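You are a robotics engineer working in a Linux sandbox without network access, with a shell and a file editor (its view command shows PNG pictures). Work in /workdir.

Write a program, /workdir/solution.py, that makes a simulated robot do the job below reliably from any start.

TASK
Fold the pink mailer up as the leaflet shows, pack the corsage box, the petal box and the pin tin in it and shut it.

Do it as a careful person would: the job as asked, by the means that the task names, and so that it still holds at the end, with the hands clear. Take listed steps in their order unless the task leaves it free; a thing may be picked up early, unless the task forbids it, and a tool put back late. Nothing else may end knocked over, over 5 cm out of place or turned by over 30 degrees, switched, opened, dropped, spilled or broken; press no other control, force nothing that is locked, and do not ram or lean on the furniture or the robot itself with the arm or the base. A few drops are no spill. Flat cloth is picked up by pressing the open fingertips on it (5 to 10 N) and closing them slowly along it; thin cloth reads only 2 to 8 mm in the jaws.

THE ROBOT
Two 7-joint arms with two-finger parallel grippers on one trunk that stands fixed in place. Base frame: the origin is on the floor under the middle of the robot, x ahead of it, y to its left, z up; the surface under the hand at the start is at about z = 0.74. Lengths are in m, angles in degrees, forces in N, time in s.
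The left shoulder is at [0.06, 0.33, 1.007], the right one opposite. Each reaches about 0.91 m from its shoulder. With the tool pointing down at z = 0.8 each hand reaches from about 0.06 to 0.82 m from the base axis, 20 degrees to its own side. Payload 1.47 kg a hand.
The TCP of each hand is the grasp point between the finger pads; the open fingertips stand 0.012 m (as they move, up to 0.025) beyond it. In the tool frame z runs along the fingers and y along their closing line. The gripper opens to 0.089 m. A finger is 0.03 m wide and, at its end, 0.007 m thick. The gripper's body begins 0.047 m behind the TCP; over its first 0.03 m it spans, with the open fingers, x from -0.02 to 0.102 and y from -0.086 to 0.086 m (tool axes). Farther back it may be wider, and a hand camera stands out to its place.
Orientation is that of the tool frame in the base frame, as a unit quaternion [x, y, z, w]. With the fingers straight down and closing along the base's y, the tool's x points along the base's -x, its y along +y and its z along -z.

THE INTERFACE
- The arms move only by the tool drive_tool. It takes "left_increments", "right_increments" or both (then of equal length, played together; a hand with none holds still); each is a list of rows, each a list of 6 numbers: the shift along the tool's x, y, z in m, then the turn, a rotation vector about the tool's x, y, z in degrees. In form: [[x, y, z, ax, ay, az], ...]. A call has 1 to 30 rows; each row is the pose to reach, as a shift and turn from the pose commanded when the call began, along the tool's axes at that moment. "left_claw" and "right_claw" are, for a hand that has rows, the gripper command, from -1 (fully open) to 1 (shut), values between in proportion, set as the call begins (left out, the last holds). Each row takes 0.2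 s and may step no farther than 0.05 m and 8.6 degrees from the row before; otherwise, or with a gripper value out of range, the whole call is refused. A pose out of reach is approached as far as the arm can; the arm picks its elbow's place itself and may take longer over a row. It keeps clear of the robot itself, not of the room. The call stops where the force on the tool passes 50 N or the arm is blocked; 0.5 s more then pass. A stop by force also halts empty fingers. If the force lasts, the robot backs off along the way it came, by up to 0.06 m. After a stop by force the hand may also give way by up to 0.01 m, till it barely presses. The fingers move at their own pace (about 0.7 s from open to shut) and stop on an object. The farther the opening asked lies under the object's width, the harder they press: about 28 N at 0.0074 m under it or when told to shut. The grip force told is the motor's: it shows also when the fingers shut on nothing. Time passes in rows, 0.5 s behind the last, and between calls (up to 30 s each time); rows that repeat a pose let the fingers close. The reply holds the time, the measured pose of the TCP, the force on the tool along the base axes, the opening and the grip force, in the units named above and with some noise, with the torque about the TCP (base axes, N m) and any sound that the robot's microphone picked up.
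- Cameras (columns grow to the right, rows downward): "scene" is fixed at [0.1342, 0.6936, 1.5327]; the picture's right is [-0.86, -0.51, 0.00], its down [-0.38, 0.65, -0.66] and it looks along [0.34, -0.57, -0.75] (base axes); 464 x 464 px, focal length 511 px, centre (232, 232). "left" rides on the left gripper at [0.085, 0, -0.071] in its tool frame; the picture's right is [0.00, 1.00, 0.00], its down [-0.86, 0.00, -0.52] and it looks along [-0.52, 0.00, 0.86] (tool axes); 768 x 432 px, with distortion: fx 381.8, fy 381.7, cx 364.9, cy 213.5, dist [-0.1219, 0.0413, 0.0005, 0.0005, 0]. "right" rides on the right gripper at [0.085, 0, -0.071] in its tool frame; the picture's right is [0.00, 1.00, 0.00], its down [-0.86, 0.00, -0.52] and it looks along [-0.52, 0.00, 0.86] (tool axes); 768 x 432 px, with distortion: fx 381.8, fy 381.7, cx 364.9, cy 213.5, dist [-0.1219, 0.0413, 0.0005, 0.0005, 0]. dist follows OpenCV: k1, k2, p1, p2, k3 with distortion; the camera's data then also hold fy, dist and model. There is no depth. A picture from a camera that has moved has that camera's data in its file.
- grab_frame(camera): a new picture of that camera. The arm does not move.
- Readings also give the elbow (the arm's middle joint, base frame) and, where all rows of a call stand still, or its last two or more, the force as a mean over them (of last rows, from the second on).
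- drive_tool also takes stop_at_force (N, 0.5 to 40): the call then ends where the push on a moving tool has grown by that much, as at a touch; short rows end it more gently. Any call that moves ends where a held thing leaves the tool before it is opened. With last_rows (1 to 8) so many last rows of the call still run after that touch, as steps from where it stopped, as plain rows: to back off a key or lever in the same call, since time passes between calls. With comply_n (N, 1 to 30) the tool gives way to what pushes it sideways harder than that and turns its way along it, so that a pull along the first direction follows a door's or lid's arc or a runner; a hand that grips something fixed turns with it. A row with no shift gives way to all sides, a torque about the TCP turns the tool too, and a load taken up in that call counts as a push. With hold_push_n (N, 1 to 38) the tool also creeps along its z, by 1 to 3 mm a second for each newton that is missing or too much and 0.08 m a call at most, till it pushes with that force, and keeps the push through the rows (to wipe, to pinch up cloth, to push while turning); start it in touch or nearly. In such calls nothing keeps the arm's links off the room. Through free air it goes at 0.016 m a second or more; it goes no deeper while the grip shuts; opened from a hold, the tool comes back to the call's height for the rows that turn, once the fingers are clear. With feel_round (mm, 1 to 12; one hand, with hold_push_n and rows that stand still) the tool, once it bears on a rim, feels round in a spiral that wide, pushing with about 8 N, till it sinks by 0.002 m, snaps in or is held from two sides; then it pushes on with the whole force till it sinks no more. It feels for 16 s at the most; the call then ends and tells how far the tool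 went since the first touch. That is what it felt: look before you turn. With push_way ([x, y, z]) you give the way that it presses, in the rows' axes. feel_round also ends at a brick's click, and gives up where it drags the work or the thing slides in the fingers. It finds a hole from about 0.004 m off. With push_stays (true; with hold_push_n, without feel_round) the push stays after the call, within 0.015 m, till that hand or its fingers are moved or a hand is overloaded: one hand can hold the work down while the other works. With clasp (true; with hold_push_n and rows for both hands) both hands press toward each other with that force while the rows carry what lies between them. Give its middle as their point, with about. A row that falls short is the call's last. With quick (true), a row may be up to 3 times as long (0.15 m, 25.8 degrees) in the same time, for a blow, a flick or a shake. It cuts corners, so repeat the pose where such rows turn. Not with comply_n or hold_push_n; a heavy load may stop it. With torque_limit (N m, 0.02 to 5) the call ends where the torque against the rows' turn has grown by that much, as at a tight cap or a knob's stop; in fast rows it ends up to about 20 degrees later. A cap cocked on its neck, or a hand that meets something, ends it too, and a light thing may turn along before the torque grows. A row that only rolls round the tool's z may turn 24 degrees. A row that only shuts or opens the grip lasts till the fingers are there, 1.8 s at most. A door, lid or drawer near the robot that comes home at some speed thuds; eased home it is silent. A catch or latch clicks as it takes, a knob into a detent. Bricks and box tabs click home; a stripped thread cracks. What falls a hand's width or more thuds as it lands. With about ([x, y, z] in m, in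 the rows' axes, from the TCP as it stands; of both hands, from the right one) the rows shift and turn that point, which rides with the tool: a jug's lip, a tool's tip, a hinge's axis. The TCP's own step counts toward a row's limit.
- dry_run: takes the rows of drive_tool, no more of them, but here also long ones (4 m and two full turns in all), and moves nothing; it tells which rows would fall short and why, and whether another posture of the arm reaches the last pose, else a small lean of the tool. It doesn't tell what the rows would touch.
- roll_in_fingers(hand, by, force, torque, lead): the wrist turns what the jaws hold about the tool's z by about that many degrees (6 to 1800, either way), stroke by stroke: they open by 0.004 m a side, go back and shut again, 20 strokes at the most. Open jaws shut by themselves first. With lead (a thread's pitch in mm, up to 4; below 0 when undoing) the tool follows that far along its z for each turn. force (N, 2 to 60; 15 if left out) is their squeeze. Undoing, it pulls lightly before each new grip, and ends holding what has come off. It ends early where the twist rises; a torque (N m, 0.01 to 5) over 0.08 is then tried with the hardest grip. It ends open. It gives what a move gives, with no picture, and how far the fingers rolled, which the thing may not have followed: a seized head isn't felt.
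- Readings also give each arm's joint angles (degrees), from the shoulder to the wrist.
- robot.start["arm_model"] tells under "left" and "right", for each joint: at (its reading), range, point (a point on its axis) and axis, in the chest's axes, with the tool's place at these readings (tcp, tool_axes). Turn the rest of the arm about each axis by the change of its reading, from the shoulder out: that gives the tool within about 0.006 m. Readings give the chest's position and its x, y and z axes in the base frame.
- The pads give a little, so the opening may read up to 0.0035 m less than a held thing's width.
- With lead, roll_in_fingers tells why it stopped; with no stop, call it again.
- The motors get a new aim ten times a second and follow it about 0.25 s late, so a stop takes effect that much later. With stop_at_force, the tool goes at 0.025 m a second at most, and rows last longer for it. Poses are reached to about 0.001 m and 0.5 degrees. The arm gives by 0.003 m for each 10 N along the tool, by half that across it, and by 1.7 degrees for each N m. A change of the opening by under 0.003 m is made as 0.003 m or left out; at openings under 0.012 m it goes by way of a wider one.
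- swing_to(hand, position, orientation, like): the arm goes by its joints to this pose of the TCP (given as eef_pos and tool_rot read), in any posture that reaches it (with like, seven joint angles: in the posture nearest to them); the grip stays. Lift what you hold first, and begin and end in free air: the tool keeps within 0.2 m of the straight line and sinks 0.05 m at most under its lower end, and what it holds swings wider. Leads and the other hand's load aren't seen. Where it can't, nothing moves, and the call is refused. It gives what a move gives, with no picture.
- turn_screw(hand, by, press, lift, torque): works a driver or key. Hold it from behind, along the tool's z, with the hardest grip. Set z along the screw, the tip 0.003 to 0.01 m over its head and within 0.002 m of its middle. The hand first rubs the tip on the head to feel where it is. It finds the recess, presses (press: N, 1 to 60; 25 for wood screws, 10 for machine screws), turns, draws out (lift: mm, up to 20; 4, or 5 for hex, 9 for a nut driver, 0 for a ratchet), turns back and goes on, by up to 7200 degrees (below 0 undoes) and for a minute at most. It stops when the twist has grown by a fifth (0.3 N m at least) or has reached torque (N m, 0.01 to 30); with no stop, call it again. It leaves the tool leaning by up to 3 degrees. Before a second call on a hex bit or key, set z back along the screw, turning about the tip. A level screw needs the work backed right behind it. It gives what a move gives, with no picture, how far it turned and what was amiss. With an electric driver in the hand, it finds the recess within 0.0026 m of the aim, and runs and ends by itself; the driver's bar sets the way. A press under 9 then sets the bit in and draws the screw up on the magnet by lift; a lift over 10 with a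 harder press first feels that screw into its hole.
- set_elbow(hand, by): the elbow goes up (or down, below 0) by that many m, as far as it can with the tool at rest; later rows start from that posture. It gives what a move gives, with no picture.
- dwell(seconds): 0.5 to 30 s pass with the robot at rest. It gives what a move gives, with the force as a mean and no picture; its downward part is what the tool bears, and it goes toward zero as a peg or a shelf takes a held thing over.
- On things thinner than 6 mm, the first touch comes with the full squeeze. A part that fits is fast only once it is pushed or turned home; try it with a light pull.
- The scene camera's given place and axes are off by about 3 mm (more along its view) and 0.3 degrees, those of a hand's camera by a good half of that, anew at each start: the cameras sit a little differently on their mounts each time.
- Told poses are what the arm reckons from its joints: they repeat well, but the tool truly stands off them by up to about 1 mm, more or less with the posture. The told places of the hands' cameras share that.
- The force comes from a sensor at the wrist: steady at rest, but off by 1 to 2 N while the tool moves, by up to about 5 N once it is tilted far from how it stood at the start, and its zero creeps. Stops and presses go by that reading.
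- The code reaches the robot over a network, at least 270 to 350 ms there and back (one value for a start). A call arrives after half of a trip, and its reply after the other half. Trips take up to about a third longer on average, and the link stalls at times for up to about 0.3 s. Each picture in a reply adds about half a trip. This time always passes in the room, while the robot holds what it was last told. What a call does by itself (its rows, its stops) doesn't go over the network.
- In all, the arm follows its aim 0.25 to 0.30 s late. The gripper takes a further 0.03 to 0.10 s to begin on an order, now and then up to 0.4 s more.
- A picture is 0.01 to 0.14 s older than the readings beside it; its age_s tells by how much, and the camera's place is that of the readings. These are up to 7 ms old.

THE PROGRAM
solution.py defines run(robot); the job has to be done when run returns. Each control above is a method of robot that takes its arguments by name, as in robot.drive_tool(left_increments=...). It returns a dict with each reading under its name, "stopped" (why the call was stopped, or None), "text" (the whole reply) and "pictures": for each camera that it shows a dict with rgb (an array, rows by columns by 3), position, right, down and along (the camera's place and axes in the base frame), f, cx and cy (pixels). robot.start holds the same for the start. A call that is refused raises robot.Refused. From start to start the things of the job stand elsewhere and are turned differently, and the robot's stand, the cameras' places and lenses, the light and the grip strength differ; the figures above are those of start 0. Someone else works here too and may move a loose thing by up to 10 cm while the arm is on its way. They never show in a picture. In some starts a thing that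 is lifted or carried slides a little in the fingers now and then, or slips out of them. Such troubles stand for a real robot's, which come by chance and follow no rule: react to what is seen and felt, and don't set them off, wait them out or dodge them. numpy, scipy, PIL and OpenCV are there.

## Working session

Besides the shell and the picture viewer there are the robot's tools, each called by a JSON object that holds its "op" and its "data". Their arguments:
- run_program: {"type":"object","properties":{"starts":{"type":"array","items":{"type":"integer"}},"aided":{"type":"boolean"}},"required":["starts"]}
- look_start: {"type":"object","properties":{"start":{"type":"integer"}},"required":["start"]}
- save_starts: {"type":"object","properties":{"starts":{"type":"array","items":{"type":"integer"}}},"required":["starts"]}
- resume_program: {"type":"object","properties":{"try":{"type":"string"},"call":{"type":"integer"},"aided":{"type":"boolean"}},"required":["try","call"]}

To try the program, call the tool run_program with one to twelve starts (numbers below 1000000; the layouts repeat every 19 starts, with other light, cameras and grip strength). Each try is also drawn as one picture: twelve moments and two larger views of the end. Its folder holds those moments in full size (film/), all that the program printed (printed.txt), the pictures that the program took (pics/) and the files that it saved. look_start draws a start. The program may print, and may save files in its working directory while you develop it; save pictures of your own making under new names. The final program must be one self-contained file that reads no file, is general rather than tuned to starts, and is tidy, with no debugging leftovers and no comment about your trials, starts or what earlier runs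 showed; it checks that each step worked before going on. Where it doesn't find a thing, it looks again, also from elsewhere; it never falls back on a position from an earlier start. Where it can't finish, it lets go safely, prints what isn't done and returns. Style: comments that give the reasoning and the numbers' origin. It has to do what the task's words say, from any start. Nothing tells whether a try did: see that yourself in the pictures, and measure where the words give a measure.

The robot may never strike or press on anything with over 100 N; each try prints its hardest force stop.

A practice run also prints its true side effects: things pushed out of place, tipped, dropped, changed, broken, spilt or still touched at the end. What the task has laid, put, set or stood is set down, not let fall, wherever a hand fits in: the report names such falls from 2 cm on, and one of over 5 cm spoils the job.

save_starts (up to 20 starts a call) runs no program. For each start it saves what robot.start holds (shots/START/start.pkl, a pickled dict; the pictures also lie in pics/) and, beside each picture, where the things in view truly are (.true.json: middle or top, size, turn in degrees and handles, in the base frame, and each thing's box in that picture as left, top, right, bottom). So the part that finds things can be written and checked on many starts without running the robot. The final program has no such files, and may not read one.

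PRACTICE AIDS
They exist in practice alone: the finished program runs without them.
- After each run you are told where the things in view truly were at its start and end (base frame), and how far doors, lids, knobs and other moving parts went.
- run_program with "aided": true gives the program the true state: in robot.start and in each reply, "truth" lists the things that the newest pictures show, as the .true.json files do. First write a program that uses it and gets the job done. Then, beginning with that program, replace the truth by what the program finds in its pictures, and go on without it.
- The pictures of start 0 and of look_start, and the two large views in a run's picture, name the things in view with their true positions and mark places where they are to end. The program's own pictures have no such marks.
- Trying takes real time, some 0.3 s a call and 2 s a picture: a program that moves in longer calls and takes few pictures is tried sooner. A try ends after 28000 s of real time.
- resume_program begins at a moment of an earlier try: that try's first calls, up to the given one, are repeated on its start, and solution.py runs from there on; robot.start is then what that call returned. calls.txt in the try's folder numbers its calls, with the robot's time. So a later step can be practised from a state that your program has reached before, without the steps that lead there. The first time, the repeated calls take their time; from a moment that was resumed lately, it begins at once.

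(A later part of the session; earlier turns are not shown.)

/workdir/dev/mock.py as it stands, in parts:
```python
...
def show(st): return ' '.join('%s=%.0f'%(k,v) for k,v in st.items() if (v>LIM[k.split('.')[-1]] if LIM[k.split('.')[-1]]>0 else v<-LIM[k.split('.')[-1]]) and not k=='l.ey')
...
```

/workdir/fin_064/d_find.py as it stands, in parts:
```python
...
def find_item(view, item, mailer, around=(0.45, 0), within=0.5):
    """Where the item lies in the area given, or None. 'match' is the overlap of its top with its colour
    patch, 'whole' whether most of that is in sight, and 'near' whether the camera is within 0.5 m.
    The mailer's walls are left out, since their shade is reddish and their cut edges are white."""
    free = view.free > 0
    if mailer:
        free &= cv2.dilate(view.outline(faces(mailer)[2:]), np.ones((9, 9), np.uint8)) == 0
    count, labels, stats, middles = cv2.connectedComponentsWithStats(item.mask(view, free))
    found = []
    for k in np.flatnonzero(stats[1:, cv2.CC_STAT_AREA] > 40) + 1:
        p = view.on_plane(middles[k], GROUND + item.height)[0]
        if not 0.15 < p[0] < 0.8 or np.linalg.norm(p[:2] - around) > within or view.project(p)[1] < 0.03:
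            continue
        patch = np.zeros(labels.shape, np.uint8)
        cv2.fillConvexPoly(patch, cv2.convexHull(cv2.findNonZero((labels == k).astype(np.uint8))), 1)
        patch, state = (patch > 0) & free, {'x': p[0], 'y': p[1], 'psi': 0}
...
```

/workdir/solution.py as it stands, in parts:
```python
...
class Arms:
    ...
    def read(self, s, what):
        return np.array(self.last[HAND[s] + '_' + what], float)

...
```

```bash
cd /workdir && sed -n 1025,1442p solution.py
```

```text
# ---------------------------------------------------------------- the flat blank

def note_things(job, views):
    for name, item in ITEMS.items():
        found = [f for f in (find_item(v, item, job.state) for v in views) if f and f['whole'] and f['match'] > 0.78]
        if found:
            job.things[name] = max(found, key=lambda f: f['match'] + 0.1 * f['near'])


def over_blank(job, shift=(0, 0, 0)):
    """Both cameras above the blank, as far as the arms reach, looking back over its front half at the table's edge."""
    def above(s):
        p = V(min(job.box.o[0] + 0.07, 0.6), job.box.o[1] + 0.12 * s, TABLE + 0.22) + shift
        return [Pose(p - V(*cs(heading_from(s, p)), 0) * max(0, beyond_reach(s, p) + 0.03), 0)]

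    job.both(above(1), above(-1), openings={1: 0, -1: 0})


def survey(job):
    """Finds the things, the blank and the table's edge."""
    views = [job.view(camera, job.robot.start) for camera in job.mounts]
    job.swing(-1, Pose((0.42, -0.24, TABLE + 0.27), 0), centre=True)
    job.swing(1, Pose((0.45, 0.32, TABLE + 0.27), 0), centre=True)
    note_things(job, views)
    for x, y in ((0.6, -0.2), (0.45, -0.3), (0.6, -0.05)):
        if len(job.things) == len(ITEMS):
            break
        job.go(-1, Pose((x, y, TABLE + 0.3), 0))
        note_things(job, [job.view('right'), job.view('scene')])
    if len(job.things) < len(ITEMS):
        raise GiveUp('not found: ' + ', '.join(set(ITEMS) - set(job.things)))

    for shift in ((0, 0, 0), (-0.04, 0.03, 0.06), (0.03, -0.03, 0.1)):
        job.state = search_mailer([job.view(camera) for camera in job.mounts], {})
        over_blank(job, shift)
        views = [job.view(HAND[s]) for s in HAND]
        job.edge = table_edge(views, WORK_Y)
        if job.fit(views) and job.edge:
            return
    raise GiveUp("the blank or the table's edge was not found")


def slide_blank(job, goal):
    """Slides and turns the blank with a shut hand pressed on each side flap. Card grips the table about
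    as well as the fingertips do, so it follows only 0.75 of their shift and half of their turn."""
    for _ in range(7):
        over_blank(job)
        M = job.look()
        if np.linalg.norm(M.o - goal.o) < 0.008 and abs(M.psi - goal.psi) < 3:
            return M
        shift, turn = goal.o - M.o, goal.psi - M.psi
        spots = {s: M.vec(*0.137 * cs(90 * s + np.clip(turn, -28, 28)), 0) for s in HAND}
        if abs(turn) > 15:                              # turned first, where the left arm has room
            shift[0] = max(shift[0], 0.39 - M.o[0])
        if beyond_reach(-1, M.o + spots[-1]) > 0:       # the left hand draws it nearer by the front wall
            turn, spots = 0, {1: M.vec(-0.093, 0, 0)}
            job.go(-1, job.aim[-1].moved((-0.05, -0.2, 0)))
        part = 1 / max(1, abs(turn) / 27, np.linalg.norm(shift) / 0.13)     # at most what keeps the fingers on the flaps
        shift, turn = shift * part, turn * part

        def finger(s, k, z):
            """At part k of the stroke; it starts back by half of what it will slip."""
            p = M.pt(0, 0, z) + (k - 0.125) / 0.75 * shift + spin((0, 0, 1), (k - 0.25) / 0.5 * turn) @ spots[s]
            return Pose(p, 0, (lean[s], 0), TIP).up(0.015 * cs(lean[s])[1])

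        # Pushing away from the shoulder, the folded left arm would dig in, so its finger trails like a brush.
        lean = {1: 0, -1: 0}
        lean[1] = 12 * (finger(1, 1, 0).p[0] > finger(1, 0, 0).p[0] + 0.01)

        job.play({s: job.line(job.aim[s], [finger(s, 0, z) for z in (0.08, 0.012, 0.008, 0.005, CARD)]) for s in spots})
        n = math.ceil(max(np.linalg.norm(finger(s, 1, 0).p - finger(s, 0, 0).p) for s in spots) / 0.006)
        job.play({s: [finger(s, k, CARD) for k in np.clip(np.arange(-3, n + 2) / n, 0, 1)] for s in spots}, hold_push_n=10)
        for s in spots:
            job.sync(s)
        job.play({s: [job.aim[s].up(z) for z in (0.01, 0.04, 0.07)] for s in spots})
        job.state.update(x=M.o[0] + shift[0], y=M.o[1] + shift[1], psi=M.psi + turn)
    raise Hitch('the blank does not follow the fingers')


def at_edge(job, gap):
    """The blank's frame when its front edge lies this far behind the table's."""
    y = job.choose_station(job.edge.o[0] + 0.125 + gap, BLANK).o[1]
    return Frame(*job.edge.pt(0.125 + gap, y - WORK_Y, 0)[:2], job.edge.psi)


def calibrate(job):
    """The cameras sit up to 3 mm off their told places. Seen from opposite sides and
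    two heights, the blank shows by how much."""
    M = slide_blank(job, at_edge(job, 0.008))
    views = [job.view(HAND[s]) for s in HAND]
    for x, y, z, az, lean in ((0.06, 0.21, 0.14, -90, 10), (0.07, 0.14, 0.17, -165, 0)):
        job.both(*([M.pose((x, y * s, z), az * s, (0, lean * s))] for s in HAND))
        views += [job.view(HAND[s]) for s in HAND]
    mounts = [job.mounts[HAND[s]] for s in HAND]
    before = [m.copy() for m in mounts]
    state, _, share, _ = fit_edges(views, job.state, {'x': 0.01, 'y': 0.01, 'psi': 3}, mounts)
    edge = table_edge(views[:4], WORK_Y)
    if share < 0.7 or not edge:
        for m, old in zip(mounts, before):
            m[:] = old
        raise Hitch('the pictures of the blank disagree')
    job.state, job.edge, job.calibrated = state, edge, True


def on_front_wall(angle, height, y):
    """A point on the front wall's outer face, this far from its hinge, at this fold angle."""
    c, s = cs(angle)
    return V(-0.0615 - height * c - CARD / 2 * s, y, CARD / 2 + height * s - CARD / 2 * c)


def crease_station(job):
    """Wholly on the table, and just so far out that a hand fits between the front wall and the
    robot: from x = 0.39 on, and more where the blank has to lie before the left shoulder."""
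    x = 0.39 + 0.45 * (job.choose_station(0.39, BLANK).o[1] - WORK_Y)
    return job.choose_station(max(x, job.edge.o[0] + 0.138), BLANK)


def lift_front(job):
    """No finger gets under flat card on a table. So the left hand slides the front wall 13 mm over the
    table's edge, onto a waiting finger of the right, which scoops it up, pinches it and bends it upright."""
    M = job.box
    if M.gap(at_edge(job, 0.008)) > 0.014:
        M = slide_blank(job, at_edge(job, 0.008))
    F = Frame(*job.edge.pt(0.125 - 0.013, job.edge.local(M.o)[1], 0)[:2], job.edge.psi)
    w = 0.03
    y = np.clip(0.14 - F.o[1], -0.085, -0.06)     # the wrist has to fit between the trunk and the left shoulder

    def pinching(angle):
        return F.pose((-0.0615, y, 0.0535), 90, (0, -15)).turned(F.vec(0, 1, 0), angle - 90, F.pt(-0.0615, 0, CARD / 2))

    def scooping(angle, tilt, depth):
        return pinching(tilt).put(F.pt(*on_front_wall(angle, 0.063, y)), (0, -w / 2, tip_z(w) - depth))

    def pressing(z):
        return Pose(M.pt(0, -0.03, z), -45, (15, 10), TIP)

    wait = scooping(0, 52, 0.008)
    job.both([pressing(0.16).moved((0, 0.12, 0))], [wait.moved((0.06, -0.12, 0.12)), wait.up(0.08)], openings={1: 0, -1: w})
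    if job.read(-1, 'joint angles')[5] < 20:      # a straight wrist can't follow the fold; a higher elbow bends it
        job.swing(-1, wait.up(0.08), inward={-1: -3})
    job.both([pressing(0.06), pressing(0.008)], [wait.up(0.02)])
    job.go(-1, wait, step=0.004, touch=4)
    job.go(1, pressing(-0.001), pressing(-0.001).moved(F.vec(-F.local(M.o)[0] / 0.6 - 0.008, 0, 0)), step=0.003)
    job.go(-1, *(scooping(*k) for k in ((8, 46, 0.009), (16, 40, 0.012), (28, 40, 0.022), (40, 40, 0.035))),
           step=0.004, turn=3)
    job.play({-1: job.line(job.aim[-1], [pinching(40)], 0.004) + [pinching(40)] * 3}, {-1: 0})
    job.pinch(-1, 'front wall')
    job.state.update(x=F.o[0], front=45)
    job.go(1, job.aim[1].up(0.02), watch_pose(F, 1))
    job.go(-1, *(pinching(a).up(0.008 * min(1, (a - 40) / 50)) for a in [*range(45, 106, 5), 90]))

    x, y, _ = crease_station(job).o
    P, left = job.aim[-1].up(0.008), max(0, y - F.o[1])
    job.go(-1, P, P.moved((0, left, 0)), P.moved((x - F.o[0] - 0.02, left, 0)), step=0.015)
    job.release(-1, 0.04, job.aim[-1].up(0.1))
    job.state.update(x=x, y=F.o[1] + left)
    job.swing(-1, watch_pose(job.box, -1))
    job.look({'front': 50}, sweep(0, 90, 'front'))


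def crease_front(job, deepest):
    """A fold keeps 0.69 of what it is bent beyond 30 degrees, so the wall must go to 160 to stay upright.
    The left hand pins the floor while a shut right finger bends the wall down to the height given."""
    if job.box.o[0] < crease_station(job).o[0] - 0.02:
        slide_blank(job, job.station)
    M = job.box
    y = np.clip(WORK_Y - M.o[1], -0.04, 0)      # keeps the right wrist off the left shoulder

    def pinning(z):
        return M.pose((0.04, y, z), -90, (20, 20), TIP)

    def bending(angle):
        p = on_front_wall(angle, 0.05, y - 0.02) + V(0, 0, 0.004 * np.clip((angle - 100) / 40, 0, 1))
        return M.pose(p, 90, (-np.clip(170 - angle, 20, 35), -10), (0, 0.006, tip_z(0)))

    first = bending(max(20, job.angle('front') - 20))
    above = M.pose((-0.12, y - 0.06, 0.17), 90, (-20, -10))
    job.swing(-1, above)
    job.both([pinning(0.1), pinning(0.012)], [first.moved(M.vec(-0.02, 0, z)) for z in (0.05, 0.01)] + [first],
             openings={1: 0, -1: 0})
    job.go(1, pinning(0.004), step=0.003)
    # From about 130 degrees on, the ears lever the floor up; so the pin keeps its force, not its place.
    job.play({1: [job.aim[1]] * 6}, hold_push_n=16, push_stays=True)
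    job.go(-1, *(bending(a) for a in np.r_[max(20, job.angle('front') - 20):130:5, 130:161:3]))
    for angle in range(166, 192, 3):       # the arm gives, so the measured height decides
        job.go(-1, bending(angle))
        if job.pose(-1).about(job.aim[-1].at).p[2] < TABLE + deepest or job.push(-1) > 32:
            break
    job.go(-1, *(bending(a) for a in range(angle - 10, 69, -10)), bending(70).up(0.06))
    job.sync(1)
    job.both([pinning(0.012), pinning(0.1), watch_pose(M, 1)], [above])
    job.swing(-1, watch_pose(M, -1))
    # The ears meet the side flaps on the way down and stay bent back.
    job.look({'front': 87, 'L front ear': -36, 'R front ear': -36}, sweep(40, 110, 'front'))


# ---------------------------------------------------------------- back wall, ears and side walls

def lifting_pose(M, s):
    """A deeper hold on the front wall than hold_pose, to lift the blank by."""
    return M.pose((-0.0615, 0.05 * s, 0.045), -90 * s, (0, 25 * s))


def fold_back(job, deepest):
    """The left hand works the back wall by the lid's wing. If the blank still lies flat, the right
    hand first lifts it into a ramp so that the wing can be reached. With the lid kept upright, the
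    wall is then pressed down to 160 degrees, till the grip is at the height given."""
    reach = 0.475 - 0.45 * (job.box.o[1] - WORK_Y)     # farther out, the left arm is too short for the wing
    if job.box.o[0] > reach:
        job.choose_station(max(reach - 0.025, job.edge.o[0] + 0.085), BLANK)
        job.drag(-1)
    M = job.hold(-1, 0, lifting_pose)
    P, axis, front_hinge = job.aim[-1], M.vec(0, 1, 0), M.pt(-0.0615, 0, CARD / 2)
    LIFT = 0.17                                        # leaves room for the gripper under the wing
    ramp = -math.degrees(math.asin(LIFT / 0.3635))     # the flap's end stays on the table

    def lifted(h):
        return P.turned(axis, 12 * h / LIFT, front_hinge).up(h)

    def wing(h, floor, wall, lid, along=0.058):
        """The grip on the wing; floor, wall and lid are angles against the table."""
        hinge = front_hinge + V(0, 0, h) + sum(M.vec(size * cs(a)[0], 0, size * cs(a)[1])
                                               for size, a in ((0.123, floor), (0.063, wall)))
        return Pose(hinge + M.vec(along, 0.092, 0), M.psi, M.vec(0, 72, 0)[:2]).back(0.026).turned(axis, -lid, hinge)

    def move(a, b, n):
        steps = np.linspace(a, b, n + 1)[1:]
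        job.play({1: job.line(job.aim[1], [wing(*k) for k in steps]), -1: [lifted(k[0]) for k in steps]})
        return b

    if job.angle('back') < 45:
        at = (LIFT, ramp, ramp, ramp, 0.058)
        near = wing(*at).back(0.055).up(-0.018)
        job.both([near.moved((0, 0.02, 0.08))], [P.up(0.03), lifted(LIFT)], step=0.03, openings={1: 0.04})
        job.go(1, near)
        job.go(1, wing(*at).up(-0.004), wing(*at), step=0.01)
        job.pinch(1, 'wing')
        at = move(at, (0.07, -3, 0, 2, 0.058), 8)
        at = move(at, (0, 0, 40, 42, 0.058), 10)
        job.state.update({'back': 45, 'L wing': 8})
    else:
        at = (0, 0, job.angle('back'), job.lid_angle, 0.058)
        job.go(1, wing(*at).back(0.07), opening=0.05)
        job.go(1, wing(*at), step=0.015)
        job.pinch(1, 'wing')
    at = move(at, (0, 0, 85, 85, 0.058), 9)
    at = move(at, (0, 0, 150, 85, 0.058), 13)
    job.state.update({'back': 80, 'lid': -25, 'L back ear': -36, 'R back ear': -36})
    for wall in range(156, 200, 4):
        at = move(at, (0, 0, wall, 85, 0.058), 2)
        if job.pose(1).tcp[2] < TABLE + deepest or job.push(1) > 45:
            break

    # The wing has crept some 4 mm in the pads. The lid's fold, bent back meanwhile, is
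    # bent 15 degrees forward, so that the lid stands nearly upright by itself.
    at = move(at, (0, 0, 90, 85, 0.054), 14)
    at = move(at, (0, 0, 82, 97, 0.054), 3)
    move(at, (0, 0, 88, 78, 0.054), 4)
    job.release(1, 0.045, job.aim[1].back(0.07), job.aim[1].back(0.12).up(0.04))
    job.swing(1, watch_pose(M, 1))
    job.let_go()
    job.go(-1, hold_pose(M, -1).up(0.13))
    job.look({'back': 86, 'lid': -8}, sweep(40, 100, 'back') + sweep(-45, 15, 'lid'))


# The finger's lean along x and y for each angle of an ear, chosen to keep the
# gripper's body off the lid's wing (back ear, +1) and off the front wall (front ear, -1).
EAR_LEANS = {1: np.array([(-15, 15, 50), (0, 12, 50), (45, -8, 45), (90, -16, 32), (130, -18, 18), (165, -20, 10)]),
             -1: np.array([(-65, -10, 0), (0, -10, 5), (45, -6, 18), (90, 0, 22), (130, 8, 16), (165, 12, 10)])}


EAR_IN = 72    # an ear at this angle is pushed the rest of the way by the side wall


def ear_name(s, end):
    return '%s %s ear' % (SIDE[s], 'back' if end > 0 else 'front')


def ear_pose(M, s, end, angle):
    """A shut fingertip on the outer face of an ear, 36 mm from its hinge."""
    table, (c, sn) = EAR_LEANS[end], cs(angle)
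    P = M.pose((0, 0, 0), -145 * s, (np.interp(angle, table[:, 0], table[:, 1]), s * np.interp(angle, table[:, 0], table[:, 2])))
    along, inward = M.vec(-end * sn, s * c, 0), M.vec(-end * c, -s * sn, 0)
    half = 0.015 * abs(inward @ P.R[:, 0]) + 0.006 * abs(inward @ P.R[:, 1]) + CARD / 2
    return P.put(M.pt(end * 0.0615, s * 0.0999, 0.019) + 0.036 * along - half * inward, TIP)


def fold_ears(job, s):
    """Pushes both ears of a side far enough in that they spring back to 83 degrees."""
    M = job.hold(-s)
    for end, goal in ((1, 172), (-1, 164)):
        name = ear_name(s, end)
        if job.angle(name) >= EAR_IN:
            continue
        if job.angle(name) > 40:
            goal += 7         # it has been pushed before, and not far enough
        start = EAR_LEANS[end][0, 0]
        A = ear_pose(M, s, end, start)
        if end > 0:
            job.go(s, *(A.moved(M.vec(0.05, y * s, z)) for y, z in ((0.07, 0.07), (0.04, 0.015), (0.006, 0))), opening=0)
        else:
            job.go(s, A.up(0.085), A.up(0.06), opening=0)
        job.go(s, A, step=0.015)
        job.go(s, *(ear_pose(M, s, end, a) for a in np.linspace(start, goal, 21)), step=0.012)
        job.state[name] = 83
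        job.go(s, *(ear_pose(M, s, end, a) for a in np.linspace(goal, goal - 90, 7)), step=0.015)
        job.go(s, job.aim[s].back(0.02), job.aim[s].back(0.02).up(0.07))
    job.park(s)
    job.look(sweeps=sweep(-45, 115, ear_name(s, 1), ear_name(s, -1)))


def raise_side(job, s):
    """The holding hand tips the box so that this side's flap leaves the table; a finger goes
    under it and bends it up to 95 degrees, from where it springs back to 42."""
    M = job.hold(-s, 0)
    P, outer = job.aim[-s], SIDE[s] + ' outer'
    # The box rolls on the far flap's end while that lies flat, else on the floor's edge.
    pivot, roll = (0.225, 11) if job.angle(SIDE[-s] + ' outer') < 20 else (0.104, 13.5)

    def tipped(part):
        return P.turned(M.vec(1, 0, 0), s * roll * part, M.pt(0, -s * pivot, 0))

    def under(angle):
        (c, sn), reach = cs(angle), np.interp(angle, (20, 60), (0.118, 0.095))
        return M.pose((-0.02, s * (0.1032 + reach * c + 0.002 * sn), CARD / 2 + reach * sn - 0.002 * c), 0,
                      (-22, s * np.interp(angle, (30, 90), (52, 25))), (0, s * 0.006, tip_z(0)))

    beside = under(20).moved(M.vec(0, 0.045 * s, 0.004))
    job.play({s: job.line(job.aim[s], [beside.up(0.09), beside]), -s: [tipped(k / 8) for k in range(9)]}, {s: 0})
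    job.go(s, under(20), step=0.02)
    job.play({s: [under(20 + 2 * k) for k in range(1, 9)], -s: [tipped(k / 8) for k in range(7, -1, -1)] + [P.up(-0.004)]})
    job.state[outer] = 42
    job.go(s, *(under(a) for a in range(40, 96, 5)), step=0.012)
    job.go(s, *(under(a) for a in range(85, 29, -10)), *(under(35).moved(M.vec(0, 0.05 * s, z)) for z in (0, 0.07)))
    job.park(s)
    job.look(sweeps=sweep(0, 70, outer))


def square_back(job, s):
    """Under the lid's weight the back wall sags by some degrees, and its ears then stand too high for the
    side walls to roll over. A push on the wing from behind brings it back, and its fold's friction keeps it."""
    M = job.hold(-s)
    lid = job.angle('lid') + 5         # the lid's own fold gives about that much

    def behind(back, y=0.135):
        x = 0.0615 + 0.063 * cs(back)[0] + 0.066 * cs(back + lid)[0] + 0.011
        return M.pose((x, s * y, 0.13), 0, (5, s * 45), TIP)

    clear = behind(job.angle('back') - 12)
    job.go(s, M.pose((0.06, s * 0.21, 0.16), 0, (5, s * 45), TIP), clear.moved(M.vec(0, s * 0.055, 0)), clear, opening=0)
    job.go(s, behind(88), step=0.012)
    job.go(s, behind(76), behind(76, 0.19), M.pose((0.04, s * 0.22, 0.16), 0, (5, s * 45), TIP), step=0.025)
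    job.park(s)
    job.look({'back': 87})


def roll_side(job, s):
    """With the fingers 46 mm apart, the inner one pushes the flap upright, over the ears and down inside,
    while the outer one comes down outside. Shutting then lays it against the outer wall, and pushing down,
    first in the grip and then on the wall's top, seats its two tabs, each with a click."""
    M = job.hold(-s)
    w, clicks = 0.046, job.clicks
    wall = [SIDE[s] + ' ' + part for part in ('outer', 'top', 'inner')]

    def inner(y, z, lean=0, opening=w):
        return M.pose((-0.014, s * y, z), 0, (-28, s * lean), (0, s * opening / 2, tip_z(opening)))

    def rising(angle):
        c, sn = cs(angle)
        return inner(0.1032 + 0.1 * c + 0.009 * sn, CARD / 2 + 0.1 * sn - 0.004 * c, np.interp(angle, (32, 90), (38, 20)))

    def over(angle):
        c, sn = cs(angle)
        return inner(0.1 + 0.04 * c + 0.008 * sn, 0.07 + 0.034 * sn, (180 - angle) / 4.5)

    def righting(angle):
        """A flap that is already curled inward is pushed upright by the outer finger."""
        c, sn = cs(angle)
        return rising(angle).put(M.pt(-0.014, s * (0.1032 + 0.052 * c + 0.009 * sn), 0.052 * sn - 0.004 * c), (0, -s * w / 2, tip_z(w)))

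    def on_top(x, z):
        return M.pose((x, s * 0.0998, z), 0, (-28, 0), TIP)

    curled = job.angle(wall[1]) + job.angle(wall[2]) > 80
    path = [(righting if curled else rising)(a) for a in (32, 45, 60, 75, 88)]
    job.go(s, path[0].moved(M.vec(0, 0.06 * s, 0.08)), path[0].moved(M.vec(0, 0.045 * s, 0)), opening=w)
    job.go(s, *path, step=0.012)
    if not curled:
        job.go(s, *(over(a) for a in range(105, 181, 15)), step=0.006)
        job.state.update(zip(wall, (78, 44, 17)))      # where the folds would spring back to from here
    job.go(s, inner(0.11 - w, 0.06), inner(0.11 - w, 0.05), inner(0.1065 - w, 0.026), step=0.005)
    if job.push(s) > 18:
        raise Hitch('a finger came down on the wall')
    # The hand rises as it shuts, so that the inner wall's tabs don't catch on the floor.
    for opening, z in ((0.033, 0.026), (0.02, 0.028), (0, 0.031), (0, 0.034), (0, 0.037), (0, 0.04)):
        P = inner(0.1055 - max(opening, 0.0105), z, 0, max(opening, 0.0105))
        if job.grip(s, opening, P) < 0.0115:
            break
    job.state.update(zip(wall, (50, 54, 60)))
    try:
        job.go(s, P.up(-0.018), step=0.003, touch=40)
    except Slip:
        pass                  # at about 33 N the pads slide down the wall, which limits the push
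    job.release(s, 0.025, P.up(0.065))
    for x in (0.008, -0.025, 0.022):
        job.go(s, on_top(x, 0.095), on_top(x, 0.095), on_top(x, 0.082), step=0.01, opening=0)
        job.go(s, on_top(x, 0.05), step=0.0015, touch=28)
        job.go(s, on_top(x, 0.1))
        if job.tabs[s] + job.clicks - clicks >= 2:
            break
    job.tabs[s] += job.clicks - clicks
    job.park(s)
    if job.tabs[s]:
        job.locked.update([*wall, ear_name(s, 1), ear_name(s, -1)], ['front', 'back'] if job.tabs[-s] else [])
        job.state.update(dict.fromkeys(job.locked, 90))
    job.look(sweeps=() if job.tabs[s] else sweep(0, 110, *wall))
```

```bash
cd /workdir && sed -n 1576,1830p solution.py
```

```text
# ---------------------------------------------------------------- the lid

# Corners of the two shut fingertips and of their thicker part behind, from the tip, in tool axes.
FINGERTIP = np.array([(x, y, 0) for x in (-0.015, 0.015) for y in (-0.006, 0.006)]
                     + [(x, y, -0.012) for x in (-0.011, 0.011) for y in (-0.013, 0.013)])


def touching(P, point, normal):
    """Pose P, placed so that the shut fingers just touch the card at this point of its middle plane."""
    return P.put(point + normal * (CARD / 2 + (FINGERTIP @ (P.R.T @ -normal)).max()), TIP)


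def toward_front(M, angle):
    """Direction at this angle from the blank's x, over the top toward the front wall."""
    return M.vec(cs(angle)[0], 0, cs(angle)[1])


def lid_pose(M, A, x, y, up, s, lean, at):
    """A pose given as for an upright lid (x behind it, up from its hinge), turned with it to angle A."""
    return M.pose(LID_HINGE + V(x, y, up), -90 * s, lean, at).turned(M.vec(0, 1, 0), 90 - A, M.pt(*LID_HINGE))


def wing_pose(M, A, s, x, out, opening, swing=0):
    """From the side, the front fingertip at x behind the lid and `out` beyond the wing's hinge."""
    y = s * (0.092 + out)
    return lid_pose(M, A, x, y, 0.072 if s > 0 else 0.06, s, (0, 75 * s), (0, s * opening / 2, tip_z(opening))).turned(
        V(0, 0, -s), swing, M.pt(LID_HINGE[0] + x, y, 0))


def fold_wing(job, M, A, s, openings):
    """A finger rolls the wing round to the lid's inside, with the other finger behind the lid.
    Closing them then creases it without any push on the box. The hand stays on."""
    w = 0.051
    job.go(s, wing_pose(M, A, s, 0.028, 0.08, w, 15), wing_pose(M, A, s, 0.028, 0.04, w, 15), opening=w)
    job.go(s, *(wing_pose(M, A, s, 0.014 * cs(a)[0] - 0.039 * cs(a)[1], 0.037 * cs(a)[0] + 0.004 * cs(a)[1], w, 15 - a / 6)
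                for a in range(0, 91, 15)), wing_pose(M, A, s, -0.039, -0.011, w), step=0.007)
    job.state[SIDE[s] + ' wing'] = 98
    job.grip(s, 0.036, wing_pose(M, A, s, -0.033, -0.011, 0.036))
    job.go(s, wing_pose(M, A, s, -0.033, -0.033, 0.036), step=0.006)
    for w in openings:
        if job.grip(s, w, wing_pose(M, A, s, 0.0015 - max(w, 0.007), -0.033, max(w, 0.007))) < 0.009:
            break
    if not 0.004 < job.opening(s) < openings[-1] + 0.011:
        raise Hitch('the wing is not between the fingers')


def leave_wing(job, M, A, s):
    for w in (0.025, 0.045, 0.07):
        job.grip(s, w, wing_pose(M, A, s, 0.003 - w, -0.033, w))
    job.go(s, wing_pose(M, A, s, 0.008 - w, -0.03, w), wing_pose(M, A, s, 0.008 - w, 0.06, w), step=0.025)


def fold_flap(job, M, A):
    """A shut left finger bends the tuck flap to 150 degrees, which leaves it at 79. Farther, and it would not
    spring against the front wall to keep the lid shut; less, and steering it in would push the box away."""
    def bending(angle):
        P = M.pose((0, 0, 0), -90, (np.interp(angle, (0, 60, 150), (12, 0, -12)), 15))
        point = (M.pt(*LID_HINGE) + 0.12 * toward_front(M, A) + M.vec(0, -0.01, 0)
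                 + np.interp(angle, (0, 60), (0.043, 0.038)) * toward_front(M, A + angle))
        return touching(P, point, toward_front(M, A + angle - 90))

    job.go(1, bending(-25).up(0.04), bending(-25), opening=0)
    job.go(1, *(bending(a) for a in range(-15, 121, 15)), step=0.01)
    job.state['flap'] = 79
    job.go(1, *(bending(a) for a in (135, 142, 149, 155, 155)), step=0.005)
    job.go(1, *(bending(a) for a in range(140, 59, -20)), bending(60).up(0.03), step=0.015)


def fold_lid_parts(job):
    """The left hand steadies the lid by its flap while the right folds its wing. The right then
    holds on, and the left folds the flap and the other wing."""
    job.let_go()
    job.both([watch_pose(job.box, 1)], [gate(job.box).up(0.05), watch_pose(job.box, -1)])
    job.drag(1)
    job.park(1)
    job.look({'lid': job.angle('lid')})
    flat = job.angle('flap') < 25
    M, A = job.box if flat else job.hold(1), job.lid_angle

    def on_flap(up):
        return lid_pose(M, A, 0, -0.04 + 0.36 * (up - 0.125), up, 1, (0, 20), TIP)

    above = M.pose((0.03, 0.15, 0.28), -90, (0, 25))
    if flat:
        job.go(1, above, on_flap(0.21), on_flap(0.195), opening=0.05)
        job.go(1, on_flap(0.125), step=0.015)
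        job.pinch(1, 'tuck flap')
    fold_wing(job, M, A, -1, (0.018, 0, 0))
    if flat:
        job.release(1, 0.03, on_flap(0.2))
    else:
        job.let_go()
        job.go(1, above)
    if job.angle('flap') < FLAP_IN:
        fold_flap(job, M, A)
    if job.angle('L wing') < WING_IN:
        job.go(1, M.pose((0.08, 0.18, 0.24), -90, (5, 50)))
        # Shut only to 13 mm, this wing rests just past 90 degrees: clear of the wall, and of the things.
        fold_wing(job, M, A, 1, (0.026, 0.013) if job.angle('L wing') < 60 else (0.022, 0))
        leave_wing(job, M, A, 1)
    job.go(1, watch_pose(M, 1).up(0.12))
    leave_wing(job, M, A, -1)
    job.travel(-1, watch_pose(M, -1).up(0.12))       # high enough to have the flap in the picture
    job.look({'flap': 79, 'L wing': 90, 'R wing': 103}, sweep(0, 125, 'flap', 'L wing', 'R wing'))


def on_lid(M, angle):
    """The shut left fingers on the lid's outer face, 0.092 m from its hinge."""
    P = M.pose((0, 0, 0), 0, (np.interp(angle, (85, 150), (14, 0)), np.interp(angle, (110, 170), (50, 25))))
    point = M.pt(*LID_HINGE) + 0.092 * toward_front(M, angle) + M.vec(0, np.interp(angle, (105, 144), (0.03, -0.005)), 0)
    return touching(P, point, toward_front(M, angle - 90))


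def from_front(M, point, normal):
    """The shut right fingers on something that faces the robot."""
    return touching(M.pose((0, 0, 0), 90, (-25, -48)), point, normal)


def tuck_flap(job):
    """The left hand pushes the lid down. The right first keeps the box from sliding, then steers the flap
    in: at 152 degrees of the lid, its end is level with the front wall and clears it from 102 on."""
    M, A = job.box, job.lid_angle

    def on_wall(z):
        return M.pose((-0.037, -0.091, z), 0, (0, -65), TIP)

    def steering(lid, flap):
        hinge = M.pt(*LID_HINGE) + 0.12 * toward_front(M, lid) + M.vec(0, -0.028, 0)
        down = toward_front(M, lid + flap)
        reach = min(0.04, (hinge[2] - TABLE - 0.086) / -down[2])       # the fingertip stays above the front wall
        return from_front(M, hinge + reach * down, toward_front(M, lid + flap - 90))

    if A < 125:
        job.go(-1, on_wall(0.09).moved(M.vec(0, -0.08, 0.04)), on_wall(0.085), opening=0)
        job.go(-1, on_wall(0.06), step=0.002, touch=4)
        job.go(-1, job.aim[-1].up(-0.006), step=0.003)
    behind = 0.025 * toward_front(M, A - 90)
    job.go(1, on_lid(M, A).moved(behind + M.vec(0.01, 0.13, 0.02)), on_lid(M, A).moved(behind), opening=0)
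    job.state['lid'] = 45
    if job.go(1, *(on_lid(M, a) for a in np.linspace(min(A, 140), 144, 16)), step=0.01, touch=12):
        raise Hitch('a wing catches on the wall')
    first = steering(144, 55).moved(M.vec(-0.02, 0, 0.01))
    job.go(-1, job.aim[-1].moved(M.vec(0, -0.02, 0.02)), first.moved(M.vec(0, -0.09, 0)), step=0.03, opening=0)
    if not job.fit([job.view(HAND[s]) for s in HAND], {'lid': 52, 'flap': 79}, least=0.4) or job.box.gap(M) > 0.012:
        raise Hitch('the box has shifted under the lid')
    job.go(-1, first, step=0.03)
    job.go(-1, *(steering(144, a) for a in range(60, 111, 10)), step=0.005)
    angles = np.linspace(144, 158, 8)
    job.play({1: [on_lid(M, a) for a in angles], -1: [steering(a, np.interp(a, (150, 158), (110, 106))) for a in angles]})
    job.go(-1, job.aim[-1].moved(M.vec(-0.03, -0.01, 0.01)), job.aim[-1].moved(M.vec(-0.04, -0.03, 0)), step=0.02)


def shut_lid(job):
    """Only friction keeps the lid shut. So while the left hand presses it home, the right pushes the front
    wall snug against the flap, and the left then lifts off too slowly for the lid to gather speed."""
    M = job.box
    wall = from_front(M, M.pt(-0.0615, -0.045, 0.052), M.vec(-1, 0, 0))
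    if job.lid_angle < 160:
        tuck_flap(job)
    else:
        job.both([on_lid(M, 160).moved(M.vec(0, 0.1, 0.04)), on_lid(M, 160).up(0.01)],
                 [wall.moved(M.vec(-0.04, -0.1, 0.05))], openings={1: 0, -1: 0})
    job.go(1, *(on_lid(M, a) for a in range(162, 191, 4)), step=0.003, touch=12)
    down = job.aim[1]
    # A flap that went outside of the front wall stops the lid 7 mm short.
    if down.p[2] < on_lid(M, 177.5).p[2]:
        job.both([down.up(-0.004)], [wall.moved(M.vec(-0.02, 0, 0))], step=0.015)
        job.go(-1, wall.moved(M.vec(0.012, 0, 0)), step=0.002, touch=3)
        job.go(-1, job.aim[-1].moved(M.vec(-0.025, -0.02, 0.02)), step=0.01)
    job.go(1, down.up(0.008), step=0.001)

    # With its camera underneath, the left hand looks level along the lid, where any gap stands out.
    level = M.pose((0, 0.2, 0.12), 90, (0, 38))
    job.both([down.up(0.08), level.up(0.06), level], [watch_pose(M, -1, 70)], step=0.03, openings={1: 0.085})
    inside = [{'lid': a, 'flap': 179 - a} for a in range(70, 93, 2)]
    outside = [{'lid': a, 'flap': f} for a in range(35, 70, 5) for f in range(40, 91, 10)]
    job.look({'lid': 90, 'flap': 89}, [inside + outside])


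# ---------------------------------------------------------------- the job

WALLS_X = 0.48    # where the arms have the most room round the side walls
LID_X = 0.44      # nearer, so that the left arm reaches behind the upright lid
FLAP_IN = 70      # from this angle on, the steering finger can take the flap in
WING_IN = 78      # from this angle on, a wing's rounded edge guides it into the box


def move_box(job, s, *station):
    job.choose_station(*station)
    job.achieve('moving the box', lambda: job.box.gap(job.station) < 0.015, Job.drag, s)


def fold_walls(job):
    """The leaflet's steps 2 to 5."""
    deeper = iter(np.arange(0, 0.1, 0.0025))      # each new try bends a fold a little farther

    def front_up():
        return job.angle('front') > 33

    job.achieve('calibrating the cameras', lambda: job.calibrated, calibrate)
    job.achieve('lifting the front wall', front_up, lift_front)
    job.achieve('creasing the front wall', lambda: job.angle('front') > 81,
                lambda job: crease_front(job, 0.0215 - next(deeper)))
    deeper = iter(np.arange(0, 0.1, 0.004))
    job.achieve('folding the back wall', lambda: job.angle('back') > 80 and 70 < job.lid_angle < 97,
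                lambda job: fold_back(job, 0.073 - next(deeper)))
    for s, turn in ((1, 100), (-1, 0)):           # farther left, the box must turn for the left wrist to get round
        move_box(job, -s, WALLS_X, BLANK, turn)
        job.achieve('folding the %s ears' % HAND[s],
                    lambda: min(job.angle(ear_name(s, end)) for end in (1, -1)) >= EAR_IN, fold_ears, s)
    for s in (-1, 1):
        job.achieve('raising the %s side' % HAND[s], lambda: job.angle(SIDE[s] + ' outer') > 33, raise_side, s)
    for s in (1, -1):
        job.achieve('locking the %s wall' % HAND[s], lambda: job.tabs[s] >= 2, lock_side, s)


def lock_side(job, s):
    if not job.tabs[-s] and job.angle('back') < 86:
        square_back(job, s)
    roll_side(job, s)


def pack_things(job):
    move_box(job, 1, LID_X, BOX_ROOM)
    for name in [*ITEMS, *ITEMS]:         # twice, as setting one down may shift another
        job.achieve('packing the ' + name, lambda: is_packed(job, name), pack, name, tries=5)


def close_box(job):
    """The leaflet's steps 6 and 7."""
    job.achieve('folding the wings and the flap',
                lambda: min(job.angle('L wing'), job.angle('R wing')) >= WING_IN and job.angle('flap') >= FLAP_IN,
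                fold_lid_parts)
    job.achieve('shutting the lid', lambda: job.lid_angle > 177, shut_lid)


def run(robot):
    job = Job(robot)
    stages = [('finding the things', survey), ('folding the mailer', fold_walls),
              ('packing', pack_things), ('shutting the mailer', close_box)]
    for i, (_, stage) in enumerate(stages):
        try:
            stage(job)
        except (GiveUp, Hitch) as reason:
            print('Stopped: %s. Not done: %s.' % (reason, ', '.join(name for name, _ in stages[i:])))
            try:
                job.clear()
            except Hitch as hitch:
                print('The hands could not be raised: %s.' % hitch)
            return
    print('The mailer is folded, packed and shut.')
```

```bash
cd /workdir && python - <<'E'
p='fin/a_geom.py'
s=open(p).read()
head='''"""Folds the pink mailer, packs the three things in it and shuts it.

The mailer is modelled as hinged panels. After each step the model is fitted to the hand
cameras' pictures, which gives the box's place for the next step and shows whether the
fold took. A step that did not work is tried again from what the pictures then show.
"""
'''
if not s.startswith('"""'):
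    open(p,'w').write(head+s)
p='fin/d_find.py'
s=open(p).read()
s=s.replace("count, labels, stats, middles = cv2","_, labels, stats, middles = cv2")
open(p,'w').write(s)
E
python mk.py final && (python -m pyflakes solution.py 2>&1 | head; python dev/smoke.py | tail -3); grep -n -i -E "debug|trial |truth|open\(|start [0-9]" solution.py | head
```

```text
1835 lines
python3.13: No module named pyflakes
Stopped: the blank or the table's edge was not found. Not done: finding the things, folding the mailer, packing, shutting the mailer.
337:                for trial in ({**state, key: state.get(key, 0) + d}, {**state, key: state.get(key, 0) - d}):
```

{"op": "run_program", "data": {"starts": [100,101,102,103,104,105,106,107,108,109]}}

```text
start 100: the program ran to its end; ended at 701 s after 343 calls; force stops 0; side effects: none; picture: runs/065_start100/film.png
truly, at the start (base frame, m): pink mailer middle [0.473, 0.147, 0.741], turned -62.0 degrees; corsage box middle [0.603, -0.161, 0.756], turned -25.0 degrees; pink mailer inside top [0.477, 0.149, 0.743], turned -62.0 degrees; petal box middle [0.567, -0.239, 0.755], turned -25.0 degrees; pin tin middle [0.532, -0.316, 0.754], turned -25.0 degrees; pink mailer front wall middle [0.391, 0.103, 0.741], turned to 0.0 degrees (shut 90.0, open 0.0); pink mailer right front ear middle [0.452, -0.008, 0.741], turned to -0.0 degrees (shut 90.0, open 0.0); order board middle [0.567, -0.239, 0.743], turned -25.0 degrees; pink mailer left front ear middle [0.332, 0.216, 0.741], turned to -0.0 degrees (shut 90.0, open 0.0); pink mailer right outer wall middle [0.537, 0.028, 0.741], turned to 0.0 degrees (shut 90.0, open 0.0); pink mailer left outer wall middle [0.41, 0.266, 0.741], turned to 0.0 degrees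 (shut 90.0, open 0.0); pink mailer right wall top middle [0.553, -0.003, 0.741], turned to 0.0 degrees (shut 90.0, open 0.0); pink mailer back wall middle [0.555, 0.191, 0.741], turned to -0.0 degrees (shut 90.0, open 0.0); pink mailer left wall top middle [0.393, 0.297, 0.741], turned to 0.0 degrees (shut 90.0, open 0.0); pink mailer right inner wall middle [0.57, -0.033, 0.741], turned to 0.0 degrees (shut 90.0, open 0.0); pink mailer left inner wall middle [0.377, 0.327, 0.741], turned to 0.0 degrees (shut 90.0, open 0.0)
truly, at the end (base frame, m): pink mailer left wall top middle [0.437, 0.311, 0.804], turned to 93.4 degrees (shut 90.0, open 0.0); pink mailer left outer wall middle [0.437, 0.315, 0.773], turned to 89.6 degrees (shut 90.0, open 0.0); pink mailer left lid wing middle [0.438, 0.304, 0.779], turned to 89.0 degrees (shut 90.0, open 0.0); pink mailer left inner wall middle [0.437, 0.308, 0.773], turned to 85.9 degrees (shut 90.0, open 0.0); pink mailer lid middle [0.444, 0.211, 0.802], turned to 91.5 degrees (shut 90.0, open 0.0); pink mailer right wall top middle [0.449, 0.111, 0.804], turned to 92.4 degrees (shut 90.0, open 0.0); pink mailer back wall middle [0.504, 0.215, 0.773], turned to 90.7 degrees (shut 90.0, open 0.0); pink mailer right outer wall middle [0.45, 0.108, 0.773], turned to 89.6 degrees (shut 90.0, open 0.0); pink mailer tuck flap middle [0.385, 0.208, 0.772], turned to 88.1 degrees (shut 90.0, open 0.0); pink mailer front wall middle [0.382, 0.208, 0.773], turned to 89.7 degrees (shut 90.0, open 0.0); pink mailer right inner wall middle [0.449, 0.115, 0.773], turned to 86.9 degrees (shut 90.0, open 0.0); pink mailer right lid wing middle [0.449, 0.125, 0.779], turned to 103.2 degrees (shut 90.0, open 0.0); order board middle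 [0.567, -0.239, 0.743], turned -25.0 degrees
truly, parts that move: pink mailer front wall turns from 90 (shut) to 0 (open) degrees: 0 at the start, 0 to 161.3 on the way, 89.7 at the end; pink mailer right front ear turns from 90 (shut) to 0 (open) degrees: -0 at the start, -78.5 to 169.4 on the way, 89.5 at the end; pink mailer left front ear turns from 90 (shut) to 0 (open) degrees: -0 at the start, -78.5 to 161.7 on the way, 89.5 at the end; pink mailer right outer wall turns from 90 (shut) to 0 (open) degrees: 0 at the start, 0 to 90.4 on the way, 89.6 at the end; pink mailer left outer wall turns from 90 (shut) to 0 (open) degrees: 0 at the start, 0 to 90.4 on the way, 89.6 at the end; pink mailer right wall top turns from 90 (shut) to 0 (open) degrees: 0 at the start, 0 to 99.1 on the way, 92.4 at the end; pink mailer back wall turns from 90 (shut) to 0 (open) degrees: -0 at the start, -0.1 to 162.9 on the way, 90.7 at the end; pink mailer left wall top turns from 90 (shut) to 0 (open) degrees: 0 at the start, 0 to 98.6 on the way, 93.4 at the end
The mailer is folded, packed and shut.

start 101: the program ran to its end; ended at 704 s after 351 calls; force stops 0; side effects: none; picture: runs/065_start101/film.png
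truly, at the start (base frame, m): pink mailer middle [0.49, 0.278, 0.741], turned -69.0 degrees; corsage box middle [0.573, -0.177, 0.756], turned -133.0 degrees; pink mailer inside top [0.494, 0.28, 0.743], turned -69.0 degrees; petal box middle [0.511, -0.119, 0.755], turned -133.0 degrees; pin tin middle [0.449, -0.061, 0.754], turned -133.0 degrees; order board middle [0.511, -0.119, 0.743], turned -133.0 degrees; pink mailer front wall middle [0.404, 0.246, 0.741], turned to 0.0 degrees (shut 90.0, open 0.0); pink mailer right front ear middle [0.45, 0.127, 0.741], turned to -0.0 degrees (shut 90.0, open 0.0); pink mailer left front ear middle [0.359, 0.365, 0.741], turned to -0.0 degrees (shut 90.0, open 0.0); pink mailer right outer wall middle [0.538, 0.152, 0.741], turned to 0.0 degrees (shut 90.0, open 0.0); pink mailer left outer wall middle [0.442, 0.405, 0.741], turned to 0.0 degrees (shut 90.0, open 0.0); pink mailer right wall top middle [0.551, 0.12, 0.741], turned to 0.0 degrees (shut 90.0, open 0.0); pink mailer back wall middle [0.577, 0.311, 0.741], turned to -0.0 degrees (shut 90.0, open 0.0); pink mailer right inner wall middle [0.563, 0.088, 0.741], turned to 0.0 degrees (shut 90.0, open 0.0); pink mailer left wall top middle [0.43, 0.437, 0.741], turned to 0.0 degrees (shut 90.0, open 0.0); pink mailer right back ear middle [0.621, 0.192, 0.741], turned to 0.0 degrees (shut 90.0, open 0.0)
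truly, at the end (base frame, m): pink mailer left wall top middle [0.433, 0.31, 0.804], turned to 93.4 degrees (shut 90.0, open 0.0); pink mailer left outer wall middle [0.432, 0.313, 0.773], turned to 89.6 degrees (shut 90.0, open 0.0); pink mailer left lid wing middle [0.434, 0.302, 0.779], turned to 89.0 degrees (shut 90.0, open 0.0); pink mailer left inner wall middle [0.433, 0.306, 0.773], turned to 86.0 degrees (shut 90.0, open 0.0); pink mailer lid middle [0.443, 0.21, 0.802], turned to 91.5 degrees (shut 90.0, open 0.0); pink mailer right wall top middle [0.452, 0.11, 0.805], turned to 88.6 degrees (shut 90.0, open 0.0); pink mailer back wall middle [0.503, 0.216, 0.773], turned to 90.7 degrees (shut 90.0, open 0.0); pink mailer tuck flap middle [0.384, 0.204, 0.772], turned to 88.1 degrees (shut 90.0, open 0.0); pink mailer front wall middle [0.381, 0.204, 0.773], turned to 89.7 degrees (shut 90.0, open 0.0); pink mailer right outer wall middle [0.453, 0.107, 0.773], turned to 89.6 degrees (shut 90.0, open 0.0); pink mailer right inner wall middle [0.452, 0.114, 0.774], turned to 90.8 degrees (shut 90.0, open 0.0); pink mailer right lid wing middle [0.452, 0.124, 0.779], turned to 103.1 degrees (shut 90.0, open 0.0); order board middle [0.511, -0.119, 0.743], turned -133.0 degrees
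truly, parts that move: pink mailer front wall turns from 90 (shut) to 0 (open) degrees: 0 at the start, 0 to 161.3 on the way, 89.7 at the end; pink mailer right front ear turns from 90 (shut) to 0 (open) degrees: -0 at the start, -78.5 to 163.4 on the way, 89.5 at the end; pink mailer left front ear turns from 90 (shut) to 0 (open) degrees: -0 at the start, -78.5 to 166.2 on the way, 89.5 at the end; pink mailer right outer wall turns from 90 (shut) to 0 (open) degrees: 0 at the start, 0 to 90.4 on the way, 89.6 at the end; pink mailer left outer wall turns from 90 (shut) to 0 (open) degrees: 0 at the start, 0 to 90.4 on the way, 89.6 at the end; pink mailer right wall top turns from 90 (shut) to 0 (open) degrees: 0 at the start, 0 to 98.9 on the way, 88.6 at the end; pink mailer back wall turns from 90 (shut) to 0 (open) degrees: -0 at the start, -0.2 to 162.9 on the way, 90.7 at the end; pink mailer right inner wall turns from 90 (shut) to 0 (open) degrees: 0 at the start, 0 to 109.3 on the way, 90.8 at the end
The mailer is folded, packed and shut.

start 102: the program ran to its end; ended at 823 s after 391 calls; force stops 0; side effects: none; picture: runs/065_start102/film.png
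truly, at the start (base frame, m): pink mailer middle [0.369, 0.181, 0.741], turned -90.0 degrees; corsage box middle [0.267, -0.149, 0.756], turned 84.0 degrees; pink mailer inside top [0.373, 0.181, 0.743], turned -90.0 degrees; petal box middle [0.351, -0.158, 0.755], turned 84.0 degrees; pin tin middle [0.436, -0.167, 0.754], turned 84.0 degrees; order board middle [0.351, -0.158, 0.743], turned 84.0 degrees; pink mailer right inner wall middle [0.369, -0.023, 0.741], turned to 0.0 degrees (shut 90.0, open 0.0); pink mailer right wall top middle [0.369, 0.011, 0.741], turned to 0.0 degrees (shut 90.0, open 0.0); pink mailer right back ear middle [0.461, 0.053, 0.741], turned to 0.0 degrees (shut 90.0, open 0.0); pink mailer right outer wall middle [0.369, 0.046, 0.741], turned to 0.0 degrees (shut 90.0, open 0.0); pink mailer back wall middle [0.463, 0.181, 0.741], turned to -0.0 degrees (shut 90.0, open 0.0); pink mailer left back ear middle [0.462, 0.308, 0.741], turned to 0.0 degrees (shut 90.0, open 0.0); pink mailer left outer wall middle [0.37, 0.316, 0.741], turned to 0.0 degrees (shut 90.0, open 0.0); pink mailer right lid wing middle [0.555, 0.065, 0.741], turned to 0.0 degrees (shut 90.0, open 0.0); pink mailer front wall middle [0.277, 0.181, 0.741], turned to 0.0 degrees (shut 90.0, open 0.0); pink mailer left wall top middle [0.37, 0.351, 0.741], turned to 0.0 degrees (shut 90.0, open 0.0)
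truly, at the end (base frame, m): pink mailer middle [0.48, 0.226, 0.741], turned -71.0 degrees; corsage box middle [0.497, 0.176, 0.753], turned -161.0 degrees; pink mailer inside top [0.484, 0.227, 0.743], turned -71.0 degrees; petal box middle [0.462, 0.281, 0.752], turned -164.0 degrees; pin tin middle [0.469, 0.229, 0.751], turned 102.0 degrees; pink mailer left lid wing middle [0.447, 0.313, 0.819], turned to 88.2 degrees (shut 90.0, open 0.0); pink mailer left wall top middle [0.448, 0.321, 0.804], turned to 93.3 degrees (shut 90.0, open 0.0); pink mailer left outer wall middle [0.447, 0.324, 0.773], turned to 89.6 degrees (shut 90.0, open 0.0); pink mailer left inner wall middle [0.449, 0.317, 0.773], turned to 86.0 degrees (shut 90.0, open 0.0); pink mailer tuck flap middle [0.419, 0.205, 0.86], turned to 59.0 degrees (shut 90.0, open 0.0); pink mailer lid middle [0.49, 0.229, 0.838], turned to 54.6 degrees (shut 90.0, open 0.0); pink mailer right lid wing middle [0.506, 0.143, 0.82], turned to 103.0 degrees (shut 90.0, open 0.0); pink mailer right wall top middle [0.513, 0.131, 0.804], turned to 92.2 degrees (shut 90.0, open 0.0); pink mailer right outer wall middle [0.514, 0.128, 0.773], turned to 89.6 degrees (shut 90.0, open 0.0); order board middle [0.351, -0.158, 0.743], turned 84.0 degrees; pink mailer back wall middle [0.538, 0.246, 0.773], turned to 91.2 degrees (shut 90.0, open 0.0)
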